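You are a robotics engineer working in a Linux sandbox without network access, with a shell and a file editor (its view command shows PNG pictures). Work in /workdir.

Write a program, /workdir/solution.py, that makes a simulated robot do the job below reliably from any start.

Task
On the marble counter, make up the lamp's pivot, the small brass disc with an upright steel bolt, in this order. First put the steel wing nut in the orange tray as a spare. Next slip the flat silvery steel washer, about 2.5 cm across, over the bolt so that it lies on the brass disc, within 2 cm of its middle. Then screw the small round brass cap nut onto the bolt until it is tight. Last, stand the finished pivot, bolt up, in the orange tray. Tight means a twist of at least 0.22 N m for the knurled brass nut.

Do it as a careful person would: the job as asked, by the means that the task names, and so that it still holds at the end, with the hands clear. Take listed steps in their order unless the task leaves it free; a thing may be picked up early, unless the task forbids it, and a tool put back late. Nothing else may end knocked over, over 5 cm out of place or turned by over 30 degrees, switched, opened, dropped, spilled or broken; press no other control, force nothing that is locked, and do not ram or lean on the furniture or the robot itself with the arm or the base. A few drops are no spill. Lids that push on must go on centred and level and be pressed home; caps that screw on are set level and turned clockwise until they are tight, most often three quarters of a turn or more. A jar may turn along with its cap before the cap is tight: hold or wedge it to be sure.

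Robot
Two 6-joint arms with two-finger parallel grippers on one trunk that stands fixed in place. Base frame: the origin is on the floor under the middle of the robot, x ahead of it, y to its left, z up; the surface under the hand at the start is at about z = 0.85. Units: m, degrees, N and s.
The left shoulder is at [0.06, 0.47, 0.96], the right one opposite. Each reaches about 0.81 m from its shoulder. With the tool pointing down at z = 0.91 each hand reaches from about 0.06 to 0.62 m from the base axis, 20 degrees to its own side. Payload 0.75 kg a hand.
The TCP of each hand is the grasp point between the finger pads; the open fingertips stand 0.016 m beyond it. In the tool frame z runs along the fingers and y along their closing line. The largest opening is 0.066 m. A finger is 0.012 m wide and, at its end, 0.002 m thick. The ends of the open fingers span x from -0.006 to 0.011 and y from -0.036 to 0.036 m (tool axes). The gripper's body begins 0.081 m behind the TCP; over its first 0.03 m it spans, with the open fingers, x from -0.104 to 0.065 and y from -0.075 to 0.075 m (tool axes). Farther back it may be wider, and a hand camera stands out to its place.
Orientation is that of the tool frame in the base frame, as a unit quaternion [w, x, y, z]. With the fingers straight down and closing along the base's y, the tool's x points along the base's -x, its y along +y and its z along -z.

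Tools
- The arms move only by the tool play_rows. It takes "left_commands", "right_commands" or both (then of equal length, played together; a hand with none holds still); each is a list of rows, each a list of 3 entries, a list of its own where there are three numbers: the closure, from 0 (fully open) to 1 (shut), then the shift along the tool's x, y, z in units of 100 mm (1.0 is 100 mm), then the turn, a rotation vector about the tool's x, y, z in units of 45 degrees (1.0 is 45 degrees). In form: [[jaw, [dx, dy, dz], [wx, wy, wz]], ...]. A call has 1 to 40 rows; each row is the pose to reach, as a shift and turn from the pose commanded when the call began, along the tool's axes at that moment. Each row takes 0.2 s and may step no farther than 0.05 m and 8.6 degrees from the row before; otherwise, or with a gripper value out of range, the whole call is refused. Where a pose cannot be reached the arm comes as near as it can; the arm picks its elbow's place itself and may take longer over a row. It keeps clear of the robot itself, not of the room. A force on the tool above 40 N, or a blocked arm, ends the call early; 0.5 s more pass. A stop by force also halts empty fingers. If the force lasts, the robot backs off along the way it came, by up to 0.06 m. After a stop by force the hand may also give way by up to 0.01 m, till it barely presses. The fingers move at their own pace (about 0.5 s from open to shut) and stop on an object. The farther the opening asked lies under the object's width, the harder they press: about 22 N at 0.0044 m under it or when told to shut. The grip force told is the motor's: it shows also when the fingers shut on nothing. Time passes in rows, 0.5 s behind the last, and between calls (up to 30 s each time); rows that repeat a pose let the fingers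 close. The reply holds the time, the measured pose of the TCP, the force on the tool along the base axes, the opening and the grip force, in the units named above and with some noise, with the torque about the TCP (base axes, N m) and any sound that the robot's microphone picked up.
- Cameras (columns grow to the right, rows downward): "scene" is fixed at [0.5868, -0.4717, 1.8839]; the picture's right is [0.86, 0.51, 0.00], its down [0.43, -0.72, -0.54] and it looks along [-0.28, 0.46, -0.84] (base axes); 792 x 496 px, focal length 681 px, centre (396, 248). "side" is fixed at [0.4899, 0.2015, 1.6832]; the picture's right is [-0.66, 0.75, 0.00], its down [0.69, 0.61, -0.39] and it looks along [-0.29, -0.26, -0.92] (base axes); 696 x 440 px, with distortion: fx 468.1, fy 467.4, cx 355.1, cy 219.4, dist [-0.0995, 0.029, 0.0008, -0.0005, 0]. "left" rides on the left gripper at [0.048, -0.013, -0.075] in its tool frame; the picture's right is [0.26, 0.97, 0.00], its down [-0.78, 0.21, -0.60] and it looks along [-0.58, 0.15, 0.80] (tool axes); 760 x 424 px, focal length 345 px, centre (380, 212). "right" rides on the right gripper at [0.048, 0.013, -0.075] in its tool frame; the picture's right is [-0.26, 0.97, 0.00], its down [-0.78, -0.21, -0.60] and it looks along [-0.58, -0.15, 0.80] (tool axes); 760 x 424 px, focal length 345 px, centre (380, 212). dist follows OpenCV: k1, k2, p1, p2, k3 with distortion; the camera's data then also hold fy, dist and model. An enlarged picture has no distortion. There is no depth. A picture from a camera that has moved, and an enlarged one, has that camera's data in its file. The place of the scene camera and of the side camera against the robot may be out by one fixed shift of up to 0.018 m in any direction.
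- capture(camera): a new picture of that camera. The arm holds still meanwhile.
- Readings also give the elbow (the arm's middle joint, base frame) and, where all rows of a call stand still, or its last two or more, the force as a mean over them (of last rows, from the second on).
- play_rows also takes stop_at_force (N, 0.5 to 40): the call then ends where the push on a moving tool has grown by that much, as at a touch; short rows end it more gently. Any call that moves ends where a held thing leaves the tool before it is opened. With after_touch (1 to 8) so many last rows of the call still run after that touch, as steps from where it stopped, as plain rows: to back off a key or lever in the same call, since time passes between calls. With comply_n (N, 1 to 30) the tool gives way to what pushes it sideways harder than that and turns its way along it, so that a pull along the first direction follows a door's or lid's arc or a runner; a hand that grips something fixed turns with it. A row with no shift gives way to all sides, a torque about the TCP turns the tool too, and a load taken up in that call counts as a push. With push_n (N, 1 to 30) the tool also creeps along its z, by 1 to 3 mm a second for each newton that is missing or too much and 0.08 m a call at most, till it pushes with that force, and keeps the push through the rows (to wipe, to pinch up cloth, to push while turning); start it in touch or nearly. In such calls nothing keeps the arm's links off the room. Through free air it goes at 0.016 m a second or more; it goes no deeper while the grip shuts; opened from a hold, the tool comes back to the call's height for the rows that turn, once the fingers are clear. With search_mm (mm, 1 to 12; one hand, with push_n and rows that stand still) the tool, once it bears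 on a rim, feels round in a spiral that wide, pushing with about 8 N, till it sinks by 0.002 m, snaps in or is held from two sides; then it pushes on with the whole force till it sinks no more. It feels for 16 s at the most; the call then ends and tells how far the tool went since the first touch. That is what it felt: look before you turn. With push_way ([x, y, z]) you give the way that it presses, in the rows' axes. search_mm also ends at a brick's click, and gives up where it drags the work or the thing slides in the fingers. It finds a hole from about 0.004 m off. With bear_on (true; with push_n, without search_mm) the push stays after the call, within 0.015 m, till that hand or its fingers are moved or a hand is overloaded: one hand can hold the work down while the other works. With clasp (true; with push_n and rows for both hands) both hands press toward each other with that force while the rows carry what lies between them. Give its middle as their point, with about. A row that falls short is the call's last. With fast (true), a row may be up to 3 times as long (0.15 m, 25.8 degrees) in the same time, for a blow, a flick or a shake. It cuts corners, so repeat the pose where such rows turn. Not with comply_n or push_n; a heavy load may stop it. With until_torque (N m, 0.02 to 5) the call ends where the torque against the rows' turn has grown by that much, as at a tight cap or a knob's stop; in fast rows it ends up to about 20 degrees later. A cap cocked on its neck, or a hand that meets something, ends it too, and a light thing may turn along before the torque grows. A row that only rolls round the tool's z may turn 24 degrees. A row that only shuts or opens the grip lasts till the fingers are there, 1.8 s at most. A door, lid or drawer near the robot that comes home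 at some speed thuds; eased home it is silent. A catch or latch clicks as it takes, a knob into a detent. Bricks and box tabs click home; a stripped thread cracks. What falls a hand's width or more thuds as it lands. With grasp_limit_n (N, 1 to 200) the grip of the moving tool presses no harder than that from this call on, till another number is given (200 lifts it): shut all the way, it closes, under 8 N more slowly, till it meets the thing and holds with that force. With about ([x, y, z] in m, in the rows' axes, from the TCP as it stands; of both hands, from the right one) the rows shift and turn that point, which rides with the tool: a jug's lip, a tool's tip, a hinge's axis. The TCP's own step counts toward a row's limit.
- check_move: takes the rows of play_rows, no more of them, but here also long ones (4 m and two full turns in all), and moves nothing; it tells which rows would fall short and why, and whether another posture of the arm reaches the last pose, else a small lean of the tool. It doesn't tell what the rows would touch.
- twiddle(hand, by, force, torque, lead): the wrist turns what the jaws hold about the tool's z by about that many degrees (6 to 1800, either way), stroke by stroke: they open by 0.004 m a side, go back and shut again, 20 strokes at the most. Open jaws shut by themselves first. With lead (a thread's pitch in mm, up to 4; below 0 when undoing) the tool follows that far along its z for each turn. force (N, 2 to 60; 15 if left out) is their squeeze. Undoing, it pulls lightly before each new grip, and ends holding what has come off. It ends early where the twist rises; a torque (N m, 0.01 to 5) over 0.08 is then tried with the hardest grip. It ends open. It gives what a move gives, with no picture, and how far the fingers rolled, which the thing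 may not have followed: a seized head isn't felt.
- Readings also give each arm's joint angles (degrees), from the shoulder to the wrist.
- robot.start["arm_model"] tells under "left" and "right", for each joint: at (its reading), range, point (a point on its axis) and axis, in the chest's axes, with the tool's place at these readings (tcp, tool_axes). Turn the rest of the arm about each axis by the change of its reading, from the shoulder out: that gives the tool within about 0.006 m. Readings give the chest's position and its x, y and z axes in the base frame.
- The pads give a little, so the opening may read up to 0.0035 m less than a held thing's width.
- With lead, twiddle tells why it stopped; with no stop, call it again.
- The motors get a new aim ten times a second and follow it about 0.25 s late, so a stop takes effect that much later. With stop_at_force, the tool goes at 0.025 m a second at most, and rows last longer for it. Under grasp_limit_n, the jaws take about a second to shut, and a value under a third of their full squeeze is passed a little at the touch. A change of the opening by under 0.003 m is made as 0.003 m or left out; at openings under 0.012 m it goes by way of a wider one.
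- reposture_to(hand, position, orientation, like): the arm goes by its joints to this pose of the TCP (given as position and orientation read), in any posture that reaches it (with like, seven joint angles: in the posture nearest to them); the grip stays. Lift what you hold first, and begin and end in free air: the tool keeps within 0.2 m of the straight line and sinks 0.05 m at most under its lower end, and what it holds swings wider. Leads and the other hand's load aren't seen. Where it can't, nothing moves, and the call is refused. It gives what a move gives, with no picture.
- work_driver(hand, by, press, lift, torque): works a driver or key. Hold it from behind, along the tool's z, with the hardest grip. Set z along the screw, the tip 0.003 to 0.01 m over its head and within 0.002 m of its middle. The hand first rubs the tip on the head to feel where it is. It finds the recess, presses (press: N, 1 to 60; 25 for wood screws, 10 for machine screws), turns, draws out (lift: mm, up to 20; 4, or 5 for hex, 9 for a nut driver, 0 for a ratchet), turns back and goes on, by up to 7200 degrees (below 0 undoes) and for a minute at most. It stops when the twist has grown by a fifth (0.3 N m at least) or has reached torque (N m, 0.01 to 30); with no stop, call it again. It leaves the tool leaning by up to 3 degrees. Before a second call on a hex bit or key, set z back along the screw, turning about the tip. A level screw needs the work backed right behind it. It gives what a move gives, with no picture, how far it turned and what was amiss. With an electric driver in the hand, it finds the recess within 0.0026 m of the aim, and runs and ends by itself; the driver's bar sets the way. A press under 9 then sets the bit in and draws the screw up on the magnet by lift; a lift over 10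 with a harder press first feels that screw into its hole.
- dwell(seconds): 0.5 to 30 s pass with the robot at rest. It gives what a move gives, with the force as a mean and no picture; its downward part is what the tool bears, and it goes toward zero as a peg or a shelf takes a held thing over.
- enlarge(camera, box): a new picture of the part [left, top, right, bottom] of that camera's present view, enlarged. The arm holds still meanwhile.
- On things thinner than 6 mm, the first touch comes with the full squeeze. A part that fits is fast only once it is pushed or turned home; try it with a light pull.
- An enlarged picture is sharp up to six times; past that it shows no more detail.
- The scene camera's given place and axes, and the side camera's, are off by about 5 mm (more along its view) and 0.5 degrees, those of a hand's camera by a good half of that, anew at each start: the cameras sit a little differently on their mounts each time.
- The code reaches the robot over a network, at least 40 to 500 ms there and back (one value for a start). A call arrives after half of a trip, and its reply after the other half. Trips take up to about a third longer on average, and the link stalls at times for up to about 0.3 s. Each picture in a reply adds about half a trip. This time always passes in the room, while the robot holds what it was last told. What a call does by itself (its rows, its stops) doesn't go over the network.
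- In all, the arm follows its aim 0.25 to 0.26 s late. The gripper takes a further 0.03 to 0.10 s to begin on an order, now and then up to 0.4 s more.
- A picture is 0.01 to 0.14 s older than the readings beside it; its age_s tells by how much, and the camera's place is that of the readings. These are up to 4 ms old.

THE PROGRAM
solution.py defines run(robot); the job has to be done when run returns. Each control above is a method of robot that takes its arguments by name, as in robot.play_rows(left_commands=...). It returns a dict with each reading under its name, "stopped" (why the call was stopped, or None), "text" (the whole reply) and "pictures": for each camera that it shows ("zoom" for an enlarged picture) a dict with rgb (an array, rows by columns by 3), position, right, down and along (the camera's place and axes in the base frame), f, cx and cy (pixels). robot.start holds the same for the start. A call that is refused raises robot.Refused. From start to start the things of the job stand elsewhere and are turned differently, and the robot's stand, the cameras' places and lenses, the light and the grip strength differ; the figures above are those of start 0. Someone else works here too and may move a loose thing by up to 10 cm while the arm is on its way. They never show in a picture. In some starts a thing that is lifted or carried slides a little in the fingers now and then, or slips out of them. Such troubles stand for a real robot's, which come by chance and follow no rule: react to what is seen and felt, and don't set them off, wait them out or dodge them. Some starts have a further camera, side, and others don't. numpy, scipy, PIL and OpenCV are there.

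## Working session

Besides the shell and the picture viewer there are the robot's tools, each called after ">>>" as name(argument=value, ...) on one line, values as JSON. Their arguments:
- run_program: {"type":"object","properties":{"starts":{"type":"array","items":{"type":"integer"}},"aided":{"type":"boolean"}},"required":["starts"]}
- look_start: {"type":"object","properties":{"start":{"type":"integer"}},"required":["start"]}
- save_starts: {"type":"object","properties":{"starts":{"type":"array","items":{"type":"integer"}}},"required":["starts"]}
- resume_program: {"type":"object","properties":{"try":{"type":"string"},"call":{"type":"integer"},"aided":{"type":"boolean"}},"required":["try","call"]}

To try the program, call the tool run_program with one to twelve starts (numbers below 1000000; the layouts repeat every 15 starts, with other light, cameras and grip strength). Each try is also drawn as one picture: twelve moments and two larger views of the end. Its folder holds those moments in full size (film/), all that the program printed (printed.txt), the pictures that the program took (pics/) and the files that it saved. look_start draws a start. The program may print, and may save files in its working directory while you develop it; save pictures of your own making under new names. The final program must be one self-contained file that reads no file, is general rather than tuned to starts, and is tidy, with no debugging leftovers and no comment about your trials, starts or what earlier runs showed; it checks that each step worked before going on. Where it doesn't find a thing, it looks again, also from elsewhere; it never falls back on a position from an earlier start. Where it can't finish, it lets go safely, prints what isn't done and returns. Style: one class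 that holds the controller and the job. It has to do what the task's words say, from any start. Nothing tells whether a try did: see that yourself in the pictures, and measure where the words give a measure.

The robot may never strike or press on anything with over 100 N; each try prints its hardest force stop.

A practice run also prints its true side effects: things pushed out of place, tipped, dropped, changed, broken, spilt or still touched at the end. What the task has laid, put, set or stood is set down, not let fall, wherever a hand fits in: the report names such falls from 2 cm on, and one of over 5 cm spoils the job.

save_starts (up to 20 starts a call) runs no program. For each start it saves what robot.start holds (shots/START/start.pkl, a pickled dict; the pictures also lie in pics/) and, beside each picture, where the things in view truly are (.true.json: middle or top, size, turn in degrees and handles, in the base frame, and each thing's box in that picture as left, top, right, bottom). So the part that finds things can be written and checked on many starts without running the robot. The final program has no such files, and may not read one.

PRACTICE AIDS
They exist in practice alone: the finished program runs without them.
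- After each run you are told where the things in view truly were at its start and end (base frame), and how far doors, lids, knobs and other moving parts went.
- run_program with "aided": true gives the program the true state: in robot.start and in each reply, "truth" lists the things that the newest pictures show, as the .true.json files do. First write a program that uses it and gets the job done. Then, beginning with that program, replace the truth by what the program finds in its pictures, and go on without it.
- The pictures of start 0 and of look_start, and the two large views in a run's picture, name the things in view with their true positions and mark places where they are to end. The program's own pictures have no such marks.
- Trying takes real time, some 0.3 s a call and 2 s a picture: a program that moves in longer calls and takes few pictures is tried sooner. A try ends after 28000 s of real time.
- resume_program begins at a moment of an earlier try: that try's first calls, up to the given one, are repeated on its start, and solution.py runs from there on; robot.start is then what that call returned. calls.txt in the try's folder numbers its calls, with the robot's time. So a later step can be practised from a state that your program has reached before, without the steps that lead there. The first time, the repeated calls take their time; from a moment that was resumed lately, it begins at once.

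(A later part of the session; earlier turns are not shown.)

View /workdir/v/a.jpg

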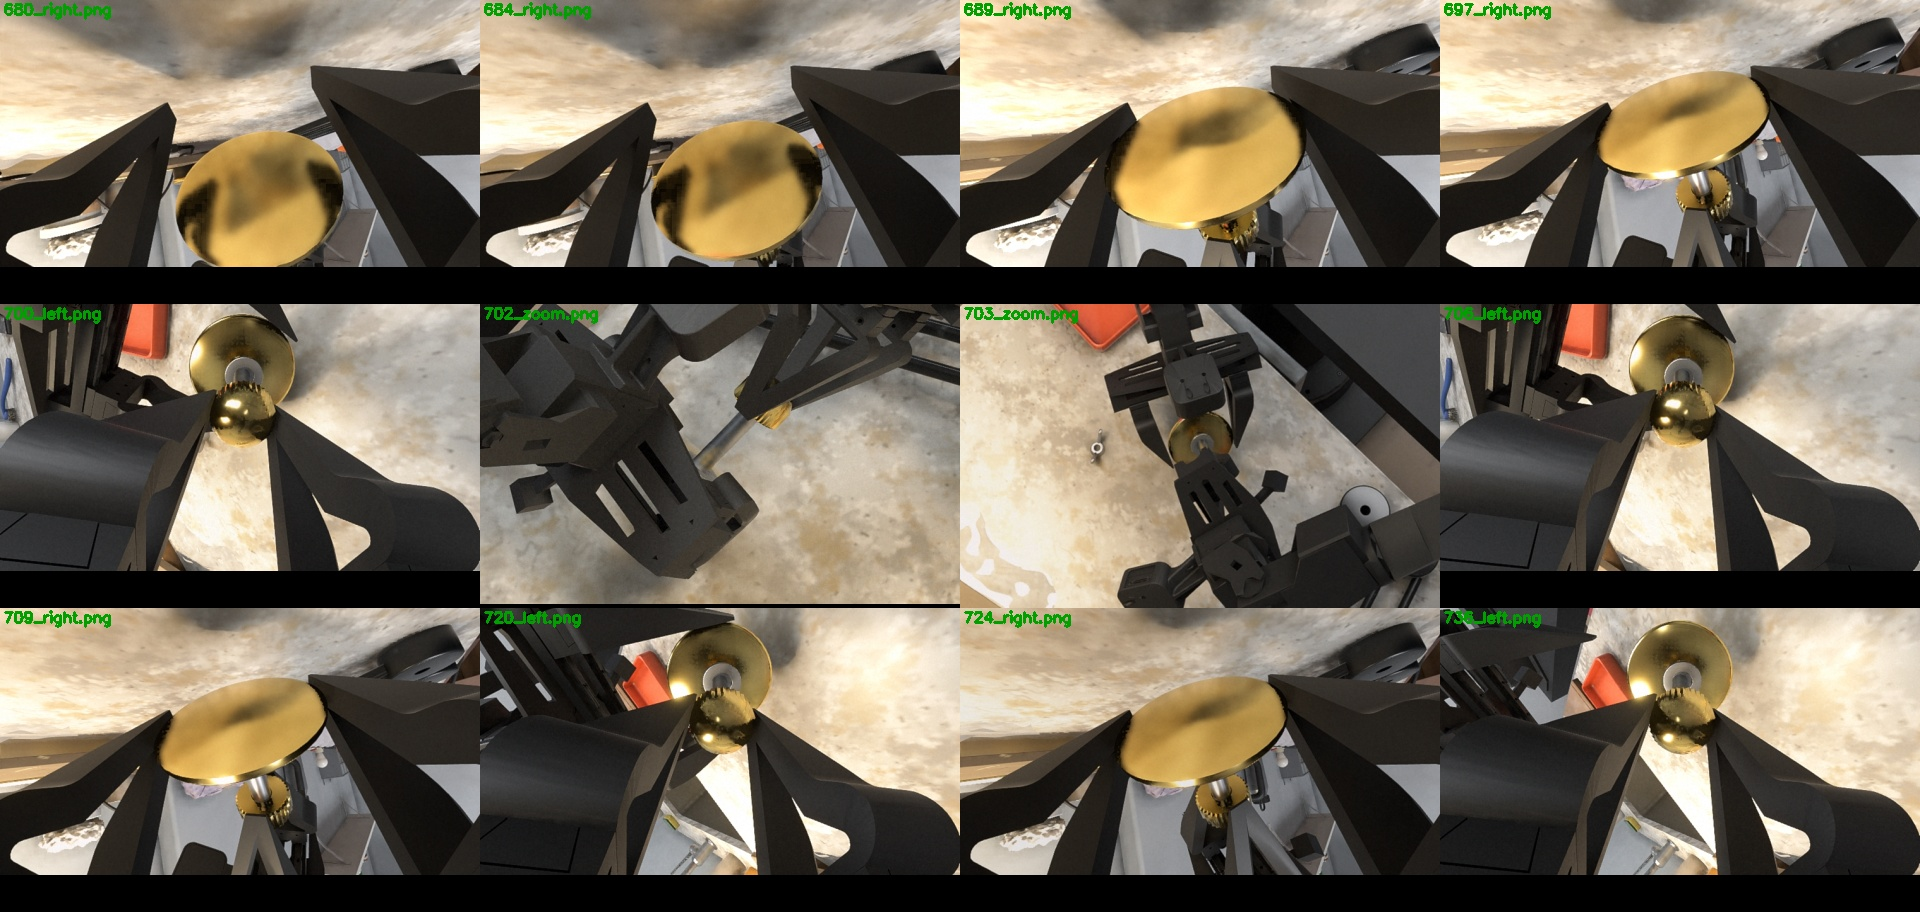

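```bash
cd /workdir && ls && wc -l src/* && cat mk.sh && cat src/10_geometry.py
```

```text
an1.py
an10.py
an11.py
an12.py
an13.py
an2.py
an3.py
an4.py
an5.py
an6.py
an7.py
an8.py
an9.py
base_exp.py
cache.py
lay.py
mk.sh
mont.py
pics
plot.py
replay.py
runs
sh.py
shots
solution.py
src
st7.pkl
st7.py
start0
v
vis0.py
  312 src/10_geometry.py
  226 src/20_things.py
   76 src/25_chain.py
  173 src/30_arm.py
   27 src/90_debug.py
   37 src/x_exp.py
   28 src/x_exp_old.py
   42 src/x_lib.py
  921 total
cat src/10_geometry.py src/20_things.py src/25_chain.py src/30_arm.py src/x_lib.py src/x_exp.py src/90_debug.py > solution.py
import functools
import itertools

import cv2
import numpy as np
from scipy.spatial.transform import Rotation

MM = 0.001
HANDS = ("left", "right")
JOINTS = [0, 1, 3, 4, 5, 6]             # the third reading belongs to no real joint
UP = np.array([0.0, 0.0, 1.0])
OPENING = 66 * MM
TIP = np.array([2.8, 0.0, 16.0]) * MM   # middle between the fingertips, tool frame
MAP_CORNER = np.array([0.12, -0.34])
MAP_SIZE = (1160, 1600)
MAP_STEP = 0.5 * MM


# ---------------------------------------------------------------- poses

def pose(rotation=np.eye(3), position=(0, 0, 0)):
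    result = np.eye(4)
    result[:3, :3], result[:3, 3] = rotation, position
    return result


def turn(vector):
    """Rotation matrix of a rotation vector in degrees."""
    return Rotation.from_rotvec(np.asarray(vector, float), degrees=True).as_matrix()


def turn_of(rotation):
    return Rotation.from_matrix(rotation).as_rotvec(degrees=True)


def carry(frame, points):
    return np.asarray(points) @ frame[:3, :3].T + frame[:3, 3]


def shifted(frame, shift):
    return pose(frame[:3, :3], frame[:3, 3] + shift)


def pointing(yaw, lean=0.0, toward=None):
    """Tool axes: fingers down, camera looking along the heading yaw; then leaned to point toward a heading."""
    across = turn([0, 0, yaw if toward is None else toward])[:, 1]
    return turn(-lean * across) @ turn([0, 0, yaw]) @ np.diag([-1.0, 1.0, -1.0])


def tips_at(point, axes):
    """The TCP pose that puts the middle of the fingertips at a point."""
    return pose(axes, np.asarray(point) - axes @ TIP)


def path(start, goal, stride=0.03, swing=8.0):
    """Evenly spaced poses from start (left out) to goal."""
    shift = goal[:3, 3] - start[:3, 3]
    spin = turn_of(goal[:3, :3] @ start[:3, :3].T)
    count = int(max(np.linalg.norm(shift) / stride, np.linalg.norm(spin) / swing)) + 1
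    return [pose(turn(spin * k / count) @ start[:3, :3], start[:3, 3] + shift * k / count)
            for k in range(1, count + 1)]


# ---------------------------------------------------------------- pictures
# A view is a dict: rgb, the camera matrix K and the camera's pose T in the counter frame.

def camera_pose(picture):
    axes = np.array([picture["right"], picture["down"], picture["along"]]).T
    return pose(Rotation.from_matrix(axes).as_matrix(), picture["position"])


def view_of(picture, frame):
    matrix = np.array([[picture["f"], 0, picture["cx"] - 0.5],
                       [0, picture.get("fy", picture["f"]), picture["cy"] - 0.5],
                       [0, 0, 1]])
    rgb = np.ascontiguousarray(picture["rgb"])
    if picture.get("dist") is not None:
        rgb = cv2.undistort(rgb, matrix, np.asarray(picture["dist"], float))
    return {"rgb": rgb, "K": matrix, "T": frame}


def project(view, points):
    rays = (np.asarray(points) - view["T"][:3, 3]) @ view["T"][:3, :3] @ view["K"].T
    return rays[..., :2] / np.maximum(rays[..., 2:], 1e-6)


def on_plane(view, pixels, height=0.0):
    """Where the rays of the pixels meet a level plane."""
    rays = np.c_[pixels, np.ones(len(pixels))] @ np.linalg.inv(view["K"]).T @ view["T"][:3, :3].T
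    return view["T"][:3, 3] + rays * (height - view["T"][2, 3]) / rays[:, 2:]


def from_above(view, image, corner, size, height=0.0):
    """An image of the view redrawn on a level grid: columns along x, rows along y."""
    grid = np.c_[np.eye(3)[:, :2] * MAP_STEP, np.r_[corner, height] - view["T"][:3, 3]]
    warp = view["K"] @ view["T"][:3, :3].T @ grid
    flat = cv2.warpPerspective(image, warp, size, flags=cv2.INTER_LINEAR | cv2.WARP_INVERSE_MAP)
    depth = np.add.outer(warp[2, 1] * np.arange(size[1]), warp[2, 0] * np.arange(size[0])) + warp[2, 2]
    flat[depth <= 0] = 0
    return flat


def sample(image, pixels):
    pixels = np.clip(pixels, -9, 9999).astype(np.float32)
    return cv2.remap(image, pixels[..., 0], pixels[..., 1], cv2.INTER_LINEAR)


def blur(image, sigma):
    return cv2.GaussianBlur(image.astype(np.float32), (0, 0), sigma)


# ---------------------------------------------------------------- the marble's pattern

def pattern(view, corner, size):
    """The marble's fine pattern seen from above, evened out in contrast, and where it is valid."""
    rgb = blur(view["rgb"], 0.7)
    high, low = rgb.max(2), rgb.min(2)
    marble = (high > 0.35 * np.percentile(high, 95)) & (low > 0.55 * high) & (low < 250)
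    marble = cv2.erode(marble.astype(np.float32), np.ones((5, 5)), borderValue=0)
    grey = from_above(view, np.log(0.4 * rgb[..., 1] + 0.6 * rgb[..., 2] + 5), corner, size)
    valid = (from_above(view, marble, corner, size) > 0.99).astype(np.float32)

    def mean(image, sigma):
        return blur(image * valid, sigma) / (blur(valid, sigma) + 1e-4)

    detail = mean(grey, 1.2) - mean(grey, 6)
    return valid * detail / np.sqrt(mean(detail ** 2, 10) + 0.008 ** 2), valid


def consistent(first, second, tolerance):
    """The point pairs that one homography explains."""
    if len(first) >= 12:
        _, keep = cv2.findHomography(first, second, cv2.RANSAC, tolerance)
        if keep is not None and keep.sum() >= 12:
            return first[keep.ravel() > 0], second[keep.ravel() > 0]
    return np.zeros((0, 2)), np.zeros((0, 2))


def keypoints(detail, valid):
    image = np.clip(128 + 50 * cv2.pyrDown(detail), 0, 255).astype(np.uint8)
    points, features = cv2.SIFT_create(3000).detectAndCompute(image, (cv2.pyrDown(valid) > 0.99).astype(np.uint8))
    return 2 * np.array([point.pt for point in points]).reshape(-1, 2), features


def rough_matches(first, second):
    """Like places in two sets of keypoints, however these are turned or shifted."""
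    pairs = np.zeros((0, 2), int)
    if min(len(first[0]), len(second[0])) > 12:
        found = cv2.BFMatcher().knnMatch(first[1], second[1], k=2)
        pairs = np.array([(a.queryIdx, a.trainIdx) for a, b in found if a.distance < 0.8 * b.distance], int)
    a, b = first[0][pairs.reshape(-1, 2)[:, 0]], second[0][pairs.reshape(-1, 2)[:, 1]]
    near = np.linalg.norm(a - b, axis=1) < 0.15 / MAP_STEP
    return consistent(a[near], b[near], 3.0)


def fine_matches(first, second, reach, half=16, spacing=20):
    """Like places in two patterns that lie within reach (pixels) of each other."""
    shared = cv2.blur(first[1] * second[1], (2 * half + 1, 2 * half + 1))
    edge = half + reach
    pairs = []
    for y, x in np.argwhere(shared[edge:-edge:spacing, edge:-edge:spacing] > 0.75) * spacing + edge:
        likeness = cv2.matchTemplate(second[0][y - edge:y + edge + 1, x - edge:x + edge + 1],
                                     first[0][y - half:y + half + 1, x - half:x + half + 1], cv2.TM_CCOEFF_NORMED)
        _, peak, _, (i, j) = cv2.minMaxLoc(likeness)
        if 0.5 < peak < 0.9999 and 0 < min(i, j) and max(i, j) < 2 * reach:
            before, after = likeness[[j, j - 1], [i - 1, i]], likeness[[j, j + 1], [i + 1, i]]
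            fine = (before - after) / (2 * (before + after - 2 * peak) - 1e-9)
            pairs.append((x, y, x + i - reach + fine[0], y + j - reach + fine[1]))
    pairs = np.array(pairs, float).reshape(-1, 4)
    return consistent(pairs[:, :2], pairs[:, 2:], 1.0)


def plane_motion(view, pixels):
    """The pixels' places on the counter, their change with the camera's pose, and their coarseness."""
    places = on_plane(view, pixels)
    rays = places - view["T"][:3, 3]
    motion = np.concatenate([np.broadcast_to(np.eye(3), (len(rays), 3, 3)),
                             np.cross(np.eye(3), rays[:, None]).transpose(0, 2, 1) * np.pi / 180], axis=2)
    slide = motion[:, :2] - (rays[:, :2] / rays[:, 2:])[:, :, None] * motion[:, 2:]
    coarse = (rays ** 2).sum(1) / np.abs(rays[:, 2]) / view["K"][0, 0]
    return places[:, :2], slide, 0.08 * MM + 0.15 * coarse


def nudged(frame, step):
    return pose(turn(step[3:6]) @ frame[:3, :3], frame[:3, 3] + step[:3])


def robust_rows(slide, gap, noise):
    """Least-squares rows for gaps of a given noise, with outliers weighted down."""
    size = np.linalg.norm(gap, axis=1) / noise
    weight = 1 / noise / np.sqrt(1 + (size / max(1.0, 1.5 * np.median(size))) ** 2)
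    return (slide * weight[:, None, None]).reshape(-1, slide.shape[2]), (gap * weight[:, None]).ravel()


def adjust(views, read, ties):
    """Move the cameras, from near their read poses, until tied pixels show the same places."""
    count = len(views)
    trust = np.tile([1 / (6 * MM)] * 3 + [1 / 4.0] * 3, count)
    height = np.tile([0, 0, 1e6, 0, 0, 0], count)
    for _ in range(12):
        drift = np.concatenate([np.r_[view["T"][:3, 3] - frame[:3, 3], turn_of(view["T"][:3, :3] @ frame[:3, :3].T)]
                                for view, frame in zip(views, read)])
        normal = np.diag(trust ** 2) + np.outer(height, height)
        pull = normal @ drift
        for a, b, pixels_a, pixels_b in ties:
            place_a, slide_a, noise_a = plane_motion(views[a], pixels_a)
            place_b, slide_b, noise_b = plane_motion(views[b], pixels_b)
            rows, gap = robust_rows(np.concatenate([slide_a, -slide_b], axis=2), place_a - place_b,
                                    np.hypot(noise_a, noise_b))
            slots = np.r_[6 * a:6 * a + 6, 6 * b:6 * b + 6]
            normal[np.ix_(slots, slots)] += rows.T @ rows
            pull[slots] += rows.T @ gap
        for view, step in zip(views, np.linalg.solve(normal, -pull).reshape(-1, 6)):
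            view["T"] = nudged(view["T"], step)


def grid_places(cells, corner):
    return np.c_[cells * MAP_STEP + corner, np.zeros(len(cells))]


def tie_together(views):
    """Find the true poses of overlapping views of the marble; return the views that are tied in."""
    read = [view["T"] for view in views]
    ties = []
    for rough in (True, False):
        patterns = [pattern(view, MAP_CORNER, MAP_SIZE) for view in views]
        points = [keypoints(*each) for each in patterns] if rough else None
        ties = []
        for a, b in itertools.combinations(range(len(views)), 2):
            cells = rough_matches(points[a], points[b]) if rough else fine_matches(patterns[a], patterns[b], 6)
            if len(cells[0]):
                ties.append((a, b, project(views[a], grid_places(cells[0], MAP_CORNER)),
                             project(views[b], grid_places(cells[1], MAP_CORNER))))
        adjust(views, read, ties)
    return [view for k, view in enumerate(views) if any(k in tie[:2] for tie in ties)]


def mosaic(views):
    """One pattern of the whole counter; sharper views count for more."""
    total, weights = np.zeros((2,) + MAP_SIZE[::-1], np.float32)
    x, y = (MAP_CORNER[k] + MAP_STEP * np.arange(MAP_SIZE[k]) for k in (0, 1))
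    for view in views:
        detail, valid = pattern(view, MAP_CORNER, MAP_SIZE)
        eye = view["T"][:3, 3]
        coarse = (np.add.outer((y - eye[1]) ** 2, (x - eye[0]) ** 2) + eye[2] ** 2) / eye[2] / view["K"][0, 0]
        weight = valid / (0.5 + coarse / MM) ** 2
        total += weight * detail
        weights += weight
    return total / (weights + 1e-6), (weights > 0).astype(np.float32)


def locate_camera(view, marble):
    """Correct the view's pose by the map of the marble; tell whether that worked."""
    guess = view["T"]
    eye, ahead = guess[:3, 3], guess[:2, 2] / max(np.linalg.norm(guess[:2, 2]), 0.3)
    side = int(np.clip(2.2 * eye[2], 0.28, 0.45) / MAP_STEP)
    middle = (eye[:2] + ahead * max(0.6 * eye[2], 0.1) - MAP_CORNER) / MAP_STEP
    x, y = np.clip(middle - side / 2, 0, np.array(MAP_SIZE) - side).astype(int)
    corner = MAP_CORNER + MAP_STEP * np.array([x, y])
    known = [layer[y:y + side, x:x + side] for layer in marble]

    def improve(match):
        seen, mapped = match(pattern(view, corner, (side, side)))
        if not len(seen):
            return None
        pixels, targets = project(view, grid_places(seen, corner)), grid_places(mapped, corner)[:, :2]
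        trust = np.diag([1 / (5 * MM)] * 3 + [1 / 2.0] * 3)
        for _ in range(6):
            places, slide, noise = plane_motion(view, pixels)
            rows, gap = robust_rows(slide, places - targets, noise)
            drift = np.r_[view["T"][:3, 3] - eye, turn_of(view["T"][:3, :3] @ guess[:3, :3].T)]
            step = np.linalg.lstsq(np.vstack([rows, trust]), -np.r_[gap, trust @ drift], rcond=None)[0]
            view["T"] = nudged(view["T"], step)
        if np.median(np.linalg.norm(places - targets, axis=1) / noise) > 1.5:
            return None
        return np.median(np.linalg.norm(seen - mapped, axis=1))

    for match in (lambda seen: fine_matches(seen, known, 12),
                  lambda seen: rough_matches(keypoints(*seen), keypoints(*known))):
        moved = improve(match)
        if moved is not None and (moved < 1.5 or improve(lambda seen: fine_matches(seen, known, 4)) is not None):
            return True
        view["T"] = guess
    return False


# ---------------------------------------------------------------- the fingers

def mount_by_fingers(view, width):
    """The camera's true pose in the tool frame, from the dark fingertips; and how clear they were."""
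    points, ahead = [], []
    for side in (-1, 1):
        corners = np.array([[10.5, 4.2, 6], [7.7, 1.4, 16], [7.7, 0, 16], [-2.1, 0, 16], [-9.1, 1.9, -4]]) * MM
        corners[:, 1] = side * (corners[:, 1] + width / 2)
        for k in (0, 2, 3):
            edge = corners[k + 1] - corners[k]
            points += [corners[k] + edge * part for part in np.linspace(0.1, 0.9 if k == 2 else 0.5, 12)]
            ahead += [edge * 0.01 * side] * 12
    points = np.array(points)
    along = project(view, points + ahead) - project(view, points)
    outward = along[:, ::-1] * [-1, 1] / np.linalg.norm(along, axis=1)[:, None]
    light = np.minimum(view["rgb"].max(2) / np.percentile(view["rgb"].max(2), 80), 0.8)
    offset, clear = np.zeros(3), 0.0
    for step, count in ((0.9 * MM, 12), (0.3 * MM, 5), (0.08 * MM, 6)):
        gap = max(1.0, step * view["K"][0, 0] / 0.1)
        offsets = offset + step * np.array(list(itertools.product(range(-count, count + 1), repeat=3)))
        pixels = project(view, points - offsets[:, None])
        smooth = blur(light, gap * 0.6)
        scores = (sample(smooth, pixels + gap * outward) - sample(smooth, pixels - gap * outward)).mean(1)
        offset, clear = offsets[scores.argmax()], scores.max()
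    return shifted(view["T"], offset), clear
```

```bash
cd /workdir && cat src/20_things.py src/25_chain.py
```

```text
# ---------------------------------------------------------------- the things
# A shape is a list of convex solids, each given by points around the middle of the thing's foot.

def rings(*sections):
    """Points on circles around z, each given by radius and height in mm."""
    angles = np.linspace(0, 2 * np.pi, 60, endpoint=False)
    return np.vstack([np.c_[r * np.cos(angles), r * np.sin(angles), np.full(60, z)] for r, z in sections]) * MM


def rounded(length, width, radius, height):
    corner = rings((radius, height)) @ turn([0, 0, 3])
    return corner + np.sign(corner) * [length / 2 - radius, width / 2 - radius, 0] * MM


def wing(side):
    profile = [(7.2, 3.0), (5.3, 9.5), (14.0, 18.8), (16.8, 19.5), (18.5, 18.0), (18.8, 15.5), (16.3, 11.5)]
    return np.array([(side * x, y, z) for x, z in profile for y in (-1.2, 1.2)]) * MM


SHAPES = {
    "tray": [np.vstack([rounded(125.2, 85.2, 12, 20.2), rounded(120, 80, 10, 2)])],
    "pivot": [rings((33.4, 0.3), (33.5, 3.1))],
    "cap nut": [rings((13.8, 0), (13.8, 9.5), (11.4, 15.3), (6, 18.2), (1, 19))],
    "washer": [rings((11.85, 2.1)), rings((6.4, 2.1))],
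    "wing nut": [rings((5.95, 8.5)), rings((3.55, 8.5)), wing(-1), wing(1)],
    "bolt end": [rings((3.0, 59.8))],
}
# Height and radii (mm) of the circles by which the round things are spotted.
CIRCLES = {"pivot": (2.1, [33.5]), "cap nut": (8.5, [14.0]), "washer": (2.1, [11.9, 6.4]),
           "wing nut": (8.5, [5.95, 3.55])}
RADIUS = {"tray": 50 * MM, "pivot": 33.5 * MM, "cap nut": 14 * MM, "washer": 12 * MM, "wing nut": 19 * MM}
GOOD_FIT = {"tray": 0.55, "pivot": 0.55, "cap nut": 0.52, "washer": 0.58, "wing nut": 0.45}


def contour(view, solids, frame, count=60):
    """Points along the solids' outlines in the thing's own frame, and their normals in the picture."""
    points, normals = [], []
    for solid in solids:
        pixels = project(view, carry(frame, solid))
        loop = cv2.convexHull(pixels.astype(np.float32), returnPoints=False).ravel()
        loop = np.r_[loop, loop[0]]
        sides = np.diff(pixels[loop], axis=0)
        lengths = np.linalg.norm(sides, axis=1) + 1e-9
        run = np.r_[0, np.cumsum(lengths)]
        stops = (np.arange(count) + 0.5) / count * run[-1]
        points.append(np.array([np.interp(stops, run, axis) for axis in solid[loop].T]).T)
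        normals.append((sides[:, ::-1] * [1, -1] / lengths[:, None])[np.searchsorted(run, stops) - 1])
    return np.vstack(points), np.vstack(normals)


def pixel_size(view, point):
    return max((point - view["T"][:3, 3]) @ view["T"][:3, 2], 0.01) / view["K"][0, 0]


def unhidden(view):
    """Where the picture shows no dark finger or arm."""
    if "unhidden" not in view:
        light = blur(view["rgb"].max(2), 1.0)
        dark = cv2.morphologyEx((light < 0.33 * np.percentile(light, 95)).astype(np.uint8),
                                cv2.MORPH_OPEN, np.ones((3, 3), np.uint8))
        _, labels = cv2.connectedComponents(dark)
        at_border = np.r_[labels[0], labels[-1], labels[:, 0], labels[:, -1]]
        free = ~np.isin(labels, at_border[at_border > 0])
        view["unhidden"] = cv2.erode(free.astype(np.float32), np.ones((7, 7)), borderValue=0)
    return view["unhidden"]


def edges(image, sigma):
    """The colour structure tensor (xx, xy, yy), scaled so that a clear edge gives about one."""
    smooth = np.log(blur(image, sigma) + 30)
    dx, dy = (cv2.Sobel(smooth, cv2.CV_32F, *order, scale=sigma / 8) for order in ((1, 0), (0, 1)))
    tensor = np.dstack([np.einsum("ijk,ijk->ij", a, b) for a, b in ((dx, dx), (dx, dy), (dy, dy))])
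    energy = tensor[..., 0] + tensor[..., 2]
    return tensor / (energy + 0.012 * np.sqrt(energy) + 0.008 ** 2)[..., None]


def edge_scores(view, solids, frame, trials, slack):
    """For each trial pose near a frame, how well edges follow the outline; and the part in view."""
    points, normals = contour(view, solids, frame)
    seen = sample(unhidden(view), project(view, carry(frame, points))[None])[0] > 0.5
    if seen.mean() < 0.15:
        return np.zeros(len(trials)), 0.0
    sigma = float(np.clip(round(2 * slack / pixel_size(view, frame[:3, 3])) / 2, 0.8, 5))
    if ("edges", sigma) not in view:
        view["edges", sigma] = edges(view["rgb"], sigma) * unhidden(view)[..., None]
    moved = points[seen] @ trials[:, :3, :3].transpose(0, 2, 1) + trials[:, None, :3, 3]
    x, y = normals[seen].T
    across = np.c_[x * x - y * y, 4 * x * y, y * y - x * x]
    return np.einsum("tpk,pk->t", sample(view["edges", sigma], project(view, moved)), across) / len(seen), seen.mean()


def fit(views, solids, frame, spread, plane=np.eye(3)):
    """The pose within spread (x, y, z, turns about them) of a frame that best fits the views' edges.

    Also gives the fit's quality, from 0 to 1, and how much of the outline was in view."""
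    spread = np.r_[spread, np.zeros(6 - len(spread))]
    free = np.flatnonzero(spread)
    count = {1: 20, 2: 12, 3: 6}.get(len(free), 2)
    lattice = np.array(list(itertools.product(np.linspace(-1, 1, 2 * count + 1), repeat=len(free))))
    while True:
        steps = np.zeros((len(lattice), 6))
        steps[:, free] = lattice * spread[free]
        trials = np.tile(np.eye(4), (len(steps), 1, 1))
        trials[:, :3, :3] = turn(steps[:, 3:] @ plane.T) @ frame[:3, :3]
        trials[:, :3, 3] = frame[:3, 3] + steps[:, :3] @ plane.T
        pitch = spread[:3].max() / count
        results = [edge_scores(view, solids, frame, trials, max(0.5 * pitch, 0.12 * MM)) for view in views]
        scores, seen = (sum(each) for each in zip(*results))
        if not seen:
            return frame, 0.0, 0.0
        frame = trials[scores.argmax()]
        if pitch < 0.07 * MM:
            return frame, scores.max() / seen, seen
        spread = spread * min(0.55, 2.0 / count)


def tints(view):
    """Each pixel's brightness, green and blue, the latter against red, all relative to the marble's."""
    if "tints" not in view:
        rgb = blur(view["rgb"], 1.0) + 1
        values = np.dstack([rgb[..., 0], rgb[..., 1] / rgb[..., 0], rgb[..., 2] / rgb[..., 0]])
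        some = values[::4, ::4].reshape(-1, 3)
        marble = some[(some[:, 0] > 0.5 * np.percentile(some[:, 0], 95)) & (some[:, 1] > 0.78) & (some[:, 2] > 0.6)]
        view["tints"] = values / (np.median(marble, axis=0) if len(marble) > 200 else np.float32([200, 0.93, 0.84]))
    return view["tints"]


def looks_like(name, views, frame):
    """Whether the colours in and around a fitted outline suit that thing."""
    inside, around = [], []
    for view in views:
        outline = project(view, carry(frame, contour(view, [np.vstack(SHAPES[name])], frame)[0]))
        for scales, found in (((0.6, 0.8), inside), ((1.3, 1.5), around)):
            pixels = outline.mean(0) + np.multiply.outer(scales, outline - outline.mean(0))
            shown = sample(unhidden(view), pixels) > 0.5
            if shown.any():
                found.append(sample(tints(view), pixels)[shown])
    if not inside or not around:
        return False
    green, blue = np.percentile(np.vstack(inside), 35, axis=0)[1:]
    if name == "tray":
        return green < 0.78
    on_counter = np.median(np.vstack(around)[:, 0]) > 0.5
    return on_counter and (green > 0.72 and blue < 0.78) == (name in ("pivot", "cap nut"))


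def footprint(view, height):
    """The map cells that a view covers well: their slices, first corner and size."""
    rows, columns = view["rgb"].shape[:2]
    places = on_plane(view, np.mgrid[0:columns:15j, 0:rows:15j].reshape(2, -1).T, height)
    cells = (places[(places - view["T"][:3, 3]) @ view["T"][:3, 2] > 0, :2] - MAP_CORNER) / MAP_STEP
    low = np.clip(cells.min(0, initial=1e9), 0, np.array(MAP_SIZE) - 8).astype(int)
    high = np.clip(cells.max(0, initial=0), low + 8, MAP_SIZE).astype(int)
    return np.s_[low[1]:high[1], low[0]:high[0]], MAP_CORNER + low * MAP_STEP, tuple((high - low).tolist())


def tray_guesses(views):
    orange, shown = np.zeros((2,) + MAP_SIZE[::-1], np.float32)
    for view in views:
        cells, corner, size = footprint(view, 18 * MM)
        light, green, _ = np.moveaxis(tints(view), 2, 0)
        orange[cells] += from_above(view, unhidden(view) * ((green < 0.76) & (light > 0.5)), corner, size, 18 * MM)
        shown[cells] += from_above(view, unhidden(view), corner, size, 18 * MM)
    mask = cv2.morphologyEx((orange > 0.5 * shown + 0.1).astype(np.uint8), cv2.MORPH_OPEN, np.ones((5, 5), np.uint8))
    guesses = []
    for blob in cv2.findContours(mask, cv2.RETR_EXTERNAL, cv2.CHAIN_APPROX_SIMPLE)[0]:
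        middle, sides, angle = cv2.minAreaRect(blob)
        if 0.05 < min(sides) * MAP_STEP < 0.11 and 0.09 < max(sides) * MAP_STEP < 0.16:
            guesses.append(pose(turn([0, 0, angle + 90 * (sides[0] < sides[1])]),
                                grid_places(np.array([middle]), MAP_CORNER)[0]))
    return guesses


def round_guesses(name, views, allowed, count=4):
    """The places where edges best follow that thing's circles."""
    height, radii = CIRCLES[name]
    field = np.zeros(MAP_SIZE[::-1] + (3,), np.float32)
    for view in views:
        cells, corner, size = footprint(view, height * MM)
        xx, xy, yy = np.moveaxis(edges(from_above(view, view["rgb"], corner, size, height * MM), 0.9), 2, 0)
        shown = from_above(view, unhidden(view), corner, size, height * MM)
        field[cells] += np.dstack([(xx - yy) * shown, 2 * xy * shown, shown])
    reach = int(max(radii) * MM / MAP_STEP) + 4
    y, x = np.mgrid[-reach:reach + 1, -reach:reach + 1]
    band = sum(np.exp(-(np.hypot(x, y) - radius * MM / MAP_STEP) ** 2) for radius in radii)
    angle = 2 * np.arctan2(y, x)
    along, askew, shown = (cv2.filter2D(field[..., k].copy(), -1, band * factor / band.sum())
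                           for k, factor in enumerate((np.cos(angle), np.sin(angle), 1)))
    score = (along + askew) / (shown + 0.5)
    peaks = np.argwhere((score == cv2.dilate(score, np.ones((25, 25)))) & (score > 0.08))
    places = grid_places(peaks[np.argsort(-score[tuple(peaks.T)]), ::-1], MAP_CORNER)
    return [pose(position=place) for place in places if allowed(place)][:count]


def refit(name, views, frame, slack):
    """A thing's pose near a frame, on the same level; the fit's quality; how much was in view."""
    swing = {"tray": 1000, "wing nut": 4000}.get(name, 0) * slack
    return fit(views, SHAPES[name], frame, [slack, slack, 0, 0, 0, swing])


def spot(name, views, allowed):
    """The pose of a thing that stands on the counter at an allowed place, or None."""
    best, best_quality = None, GOOD_FIT[name]
    for guess in tray_guesses(views) if name == "tray" else round_guesses(name, views, allowed):
        if name == "wing nut":
            guess = max((guess @ pose(turn([0, 0, yaw])) for yaw in range(0, 180, 5)), key=lambda frame: sum(
                edge_scores(view, SHAPES[name], frame, frame[None], 0.5 * MM)[0][0] for view in views))
        frame, quality, seen = refit(name, views, guess, (12 if name == "tray" else 2.5) * MM)
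        quality *= min(1.0, seen / 0.6)
        if quality > best_quality and allowed(frame[:3, 3]) and looks_like(name, views, frame):
            best, best_quality = frame, quality
    return best


def true_scale(views, things):
    """By how much the map has to grow for the tray and the disc to have their real sizes."""
    def quality(scale):
        return sum(fit(views, [solid / scale for solid in SHAPES[name]], things[name], [0.8 * MM] * 2)[1]
                   for name in ("tray", "pivot") if things.get(name) is not None)

    scales = np.linspace(0.97, 1.03, 31)
    scores = np.array([quality(scale) for scale in scales])
    weights = np.exp((scores - scores.max()) / 0.02)
    return weights @ scales / weights.sum()


# ---------------------------------------------------------------- room and reach
# A bulk is a list of boxes in mm: the spans along x, y and z, and a radius added round the sides.

BULKS = {
    "tray": [(-62, 62, 36, 42, 0, 22, 0), (-62, 62, -42, -36, 0, 22, 0),
             (56, 62, -42, 42, 0, 22, 0), (-62, -56, -42, 42, 0, 22, 0)],
    "pivot": [(0, 0, 0, 0, 0, 5, 33.5), (0, 0, 0, 0, 0, 60, 6)],
    "cap nut": [(0, 0, 0, 0, 0, 19, 14)],
    "washer": [(0, 0, 0, 0, 0, 3, 12)],
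    "wing nut": [(0, 0, 0, 0, 0, 9, 7), (-17, 17, 0, 0, 3, 19, 2)],
}


def hand_bulk(hand, opening):
    """The rail, body, wrist, the two cameras with their stalks, and the fingers, in the tool frame."""
    camera = -13 if hand == "left" else 13
    boxes = [(-20, 20, -75, 75, -98, -74), (-38, 30, -18, 18, -135, -80), (-30, 30, -30, 30, -220, -135),
             (-104, -63, -22, 22, -112, -90), (-112, -38, -22, 22, -137, -105),
             (20, 65, camera - 9, camera + 9, -89, -66)]
    for z in range(16, -74, -10):
        thick, wide = min(4 + 0.44 * (16 - z), 26), min(7 + 0.33 * (16 - z), 28)
        boxes += [(2 - wide, 2 + wide, y, y + thick, z - 10, z) for y in (opening / 2 / MM, -opening / 2 / MM - thick)]
    return [box + (0,) for box in boxes]


@functools.lru_cache(maxsize=None)
def hand_points(hand, opening):
    return MM * np.vstack([list(itertools.product(*(np.linspace(low, high, int(high - low) // 14 + 2)
                                                    for low, high in np.reshape(box[:6], (3, 2)))))
                           for box in hand_bulk(hand, opening)])


def room(points, bulk, frame):
    """The least distance from points to a bulk that stands at a frame."""
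    boxes = np.array(bulk) * MM
    local = carry(np.linalg.inv(frame), points)[:, None]
    beyond = np.maximum(np.maximum(boxes[:, 0:6:2] - local, local - boxes[:, 1:6:2]), 0)
    return np.hypot(np.maximum(np.hypot(beyond[..., 0], beyond[..., 1]) - boxes[:, 6], 0), beyond[..., 2]).min()


def unit(vector):
    return vector / (np.linalg.norm(vector) + 1e-12)


def arccos(cosine):
    return np.degrees(np.arccos(np.clip(cosine, -1, 1)))


def heading(vector):
    return np.degrees(np.arctan2(vector[1], vector[0]))


def arm_of(start, hand):
    """The shoulder's place and the lengths of the upper arm, the forearm and the hand."""
    model = start["arm_model"][hand]
    joints = np.array([model["point"][1], model["point"][3], model["point"][5], model["tcp"]])
    return joints[0] + start["chest position"], np.linalg.norm(np.diff(joints, axis=0), axis=1)


def posture(arm, tool):
    """How an arm stands for a read tool pose: its angles, and its joints as point, axis and stiffness."""
    shoulder, (upper, lower, hand) = arm
    wrist = tool[:3, 3] - hand * tool[:3, 2]
    span = np.linalg.norm(wrist - shoulder)
    across = unit(np.cross(UP, wrist - shoulder))
    rise = arccos((upper ** 2 + span ** 2 - lower ** 2) / (2 * upper * span))
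    elbow = shoulder + upper * turn(-rise * across) @ unit(wrist - shoulder)
    forearm = unit(wrist - elbow)
    hinge = unit(np.cross(forearm, tool[:3, 2]))
    return {"lift": 90 - arccos((elbow - shoulder)[2] / upper),
            "bend": arccos((span ** 2 - upper ** 2 - lower ** 2) / (2 * upper * lower)),
            "swivel": arccos(hinge @ across),
            "flex": arccos(forearm @ tool[:3, 2]),
            "roll": heading([hinge @ tool[:3, 1], -hinge @ tool[:3, 0]]),
            "joints": [(shoulder, across, 265), (elbow, across, 227), (wrist, forearm, 10.4), (wrist, hinge, 37)]}
```

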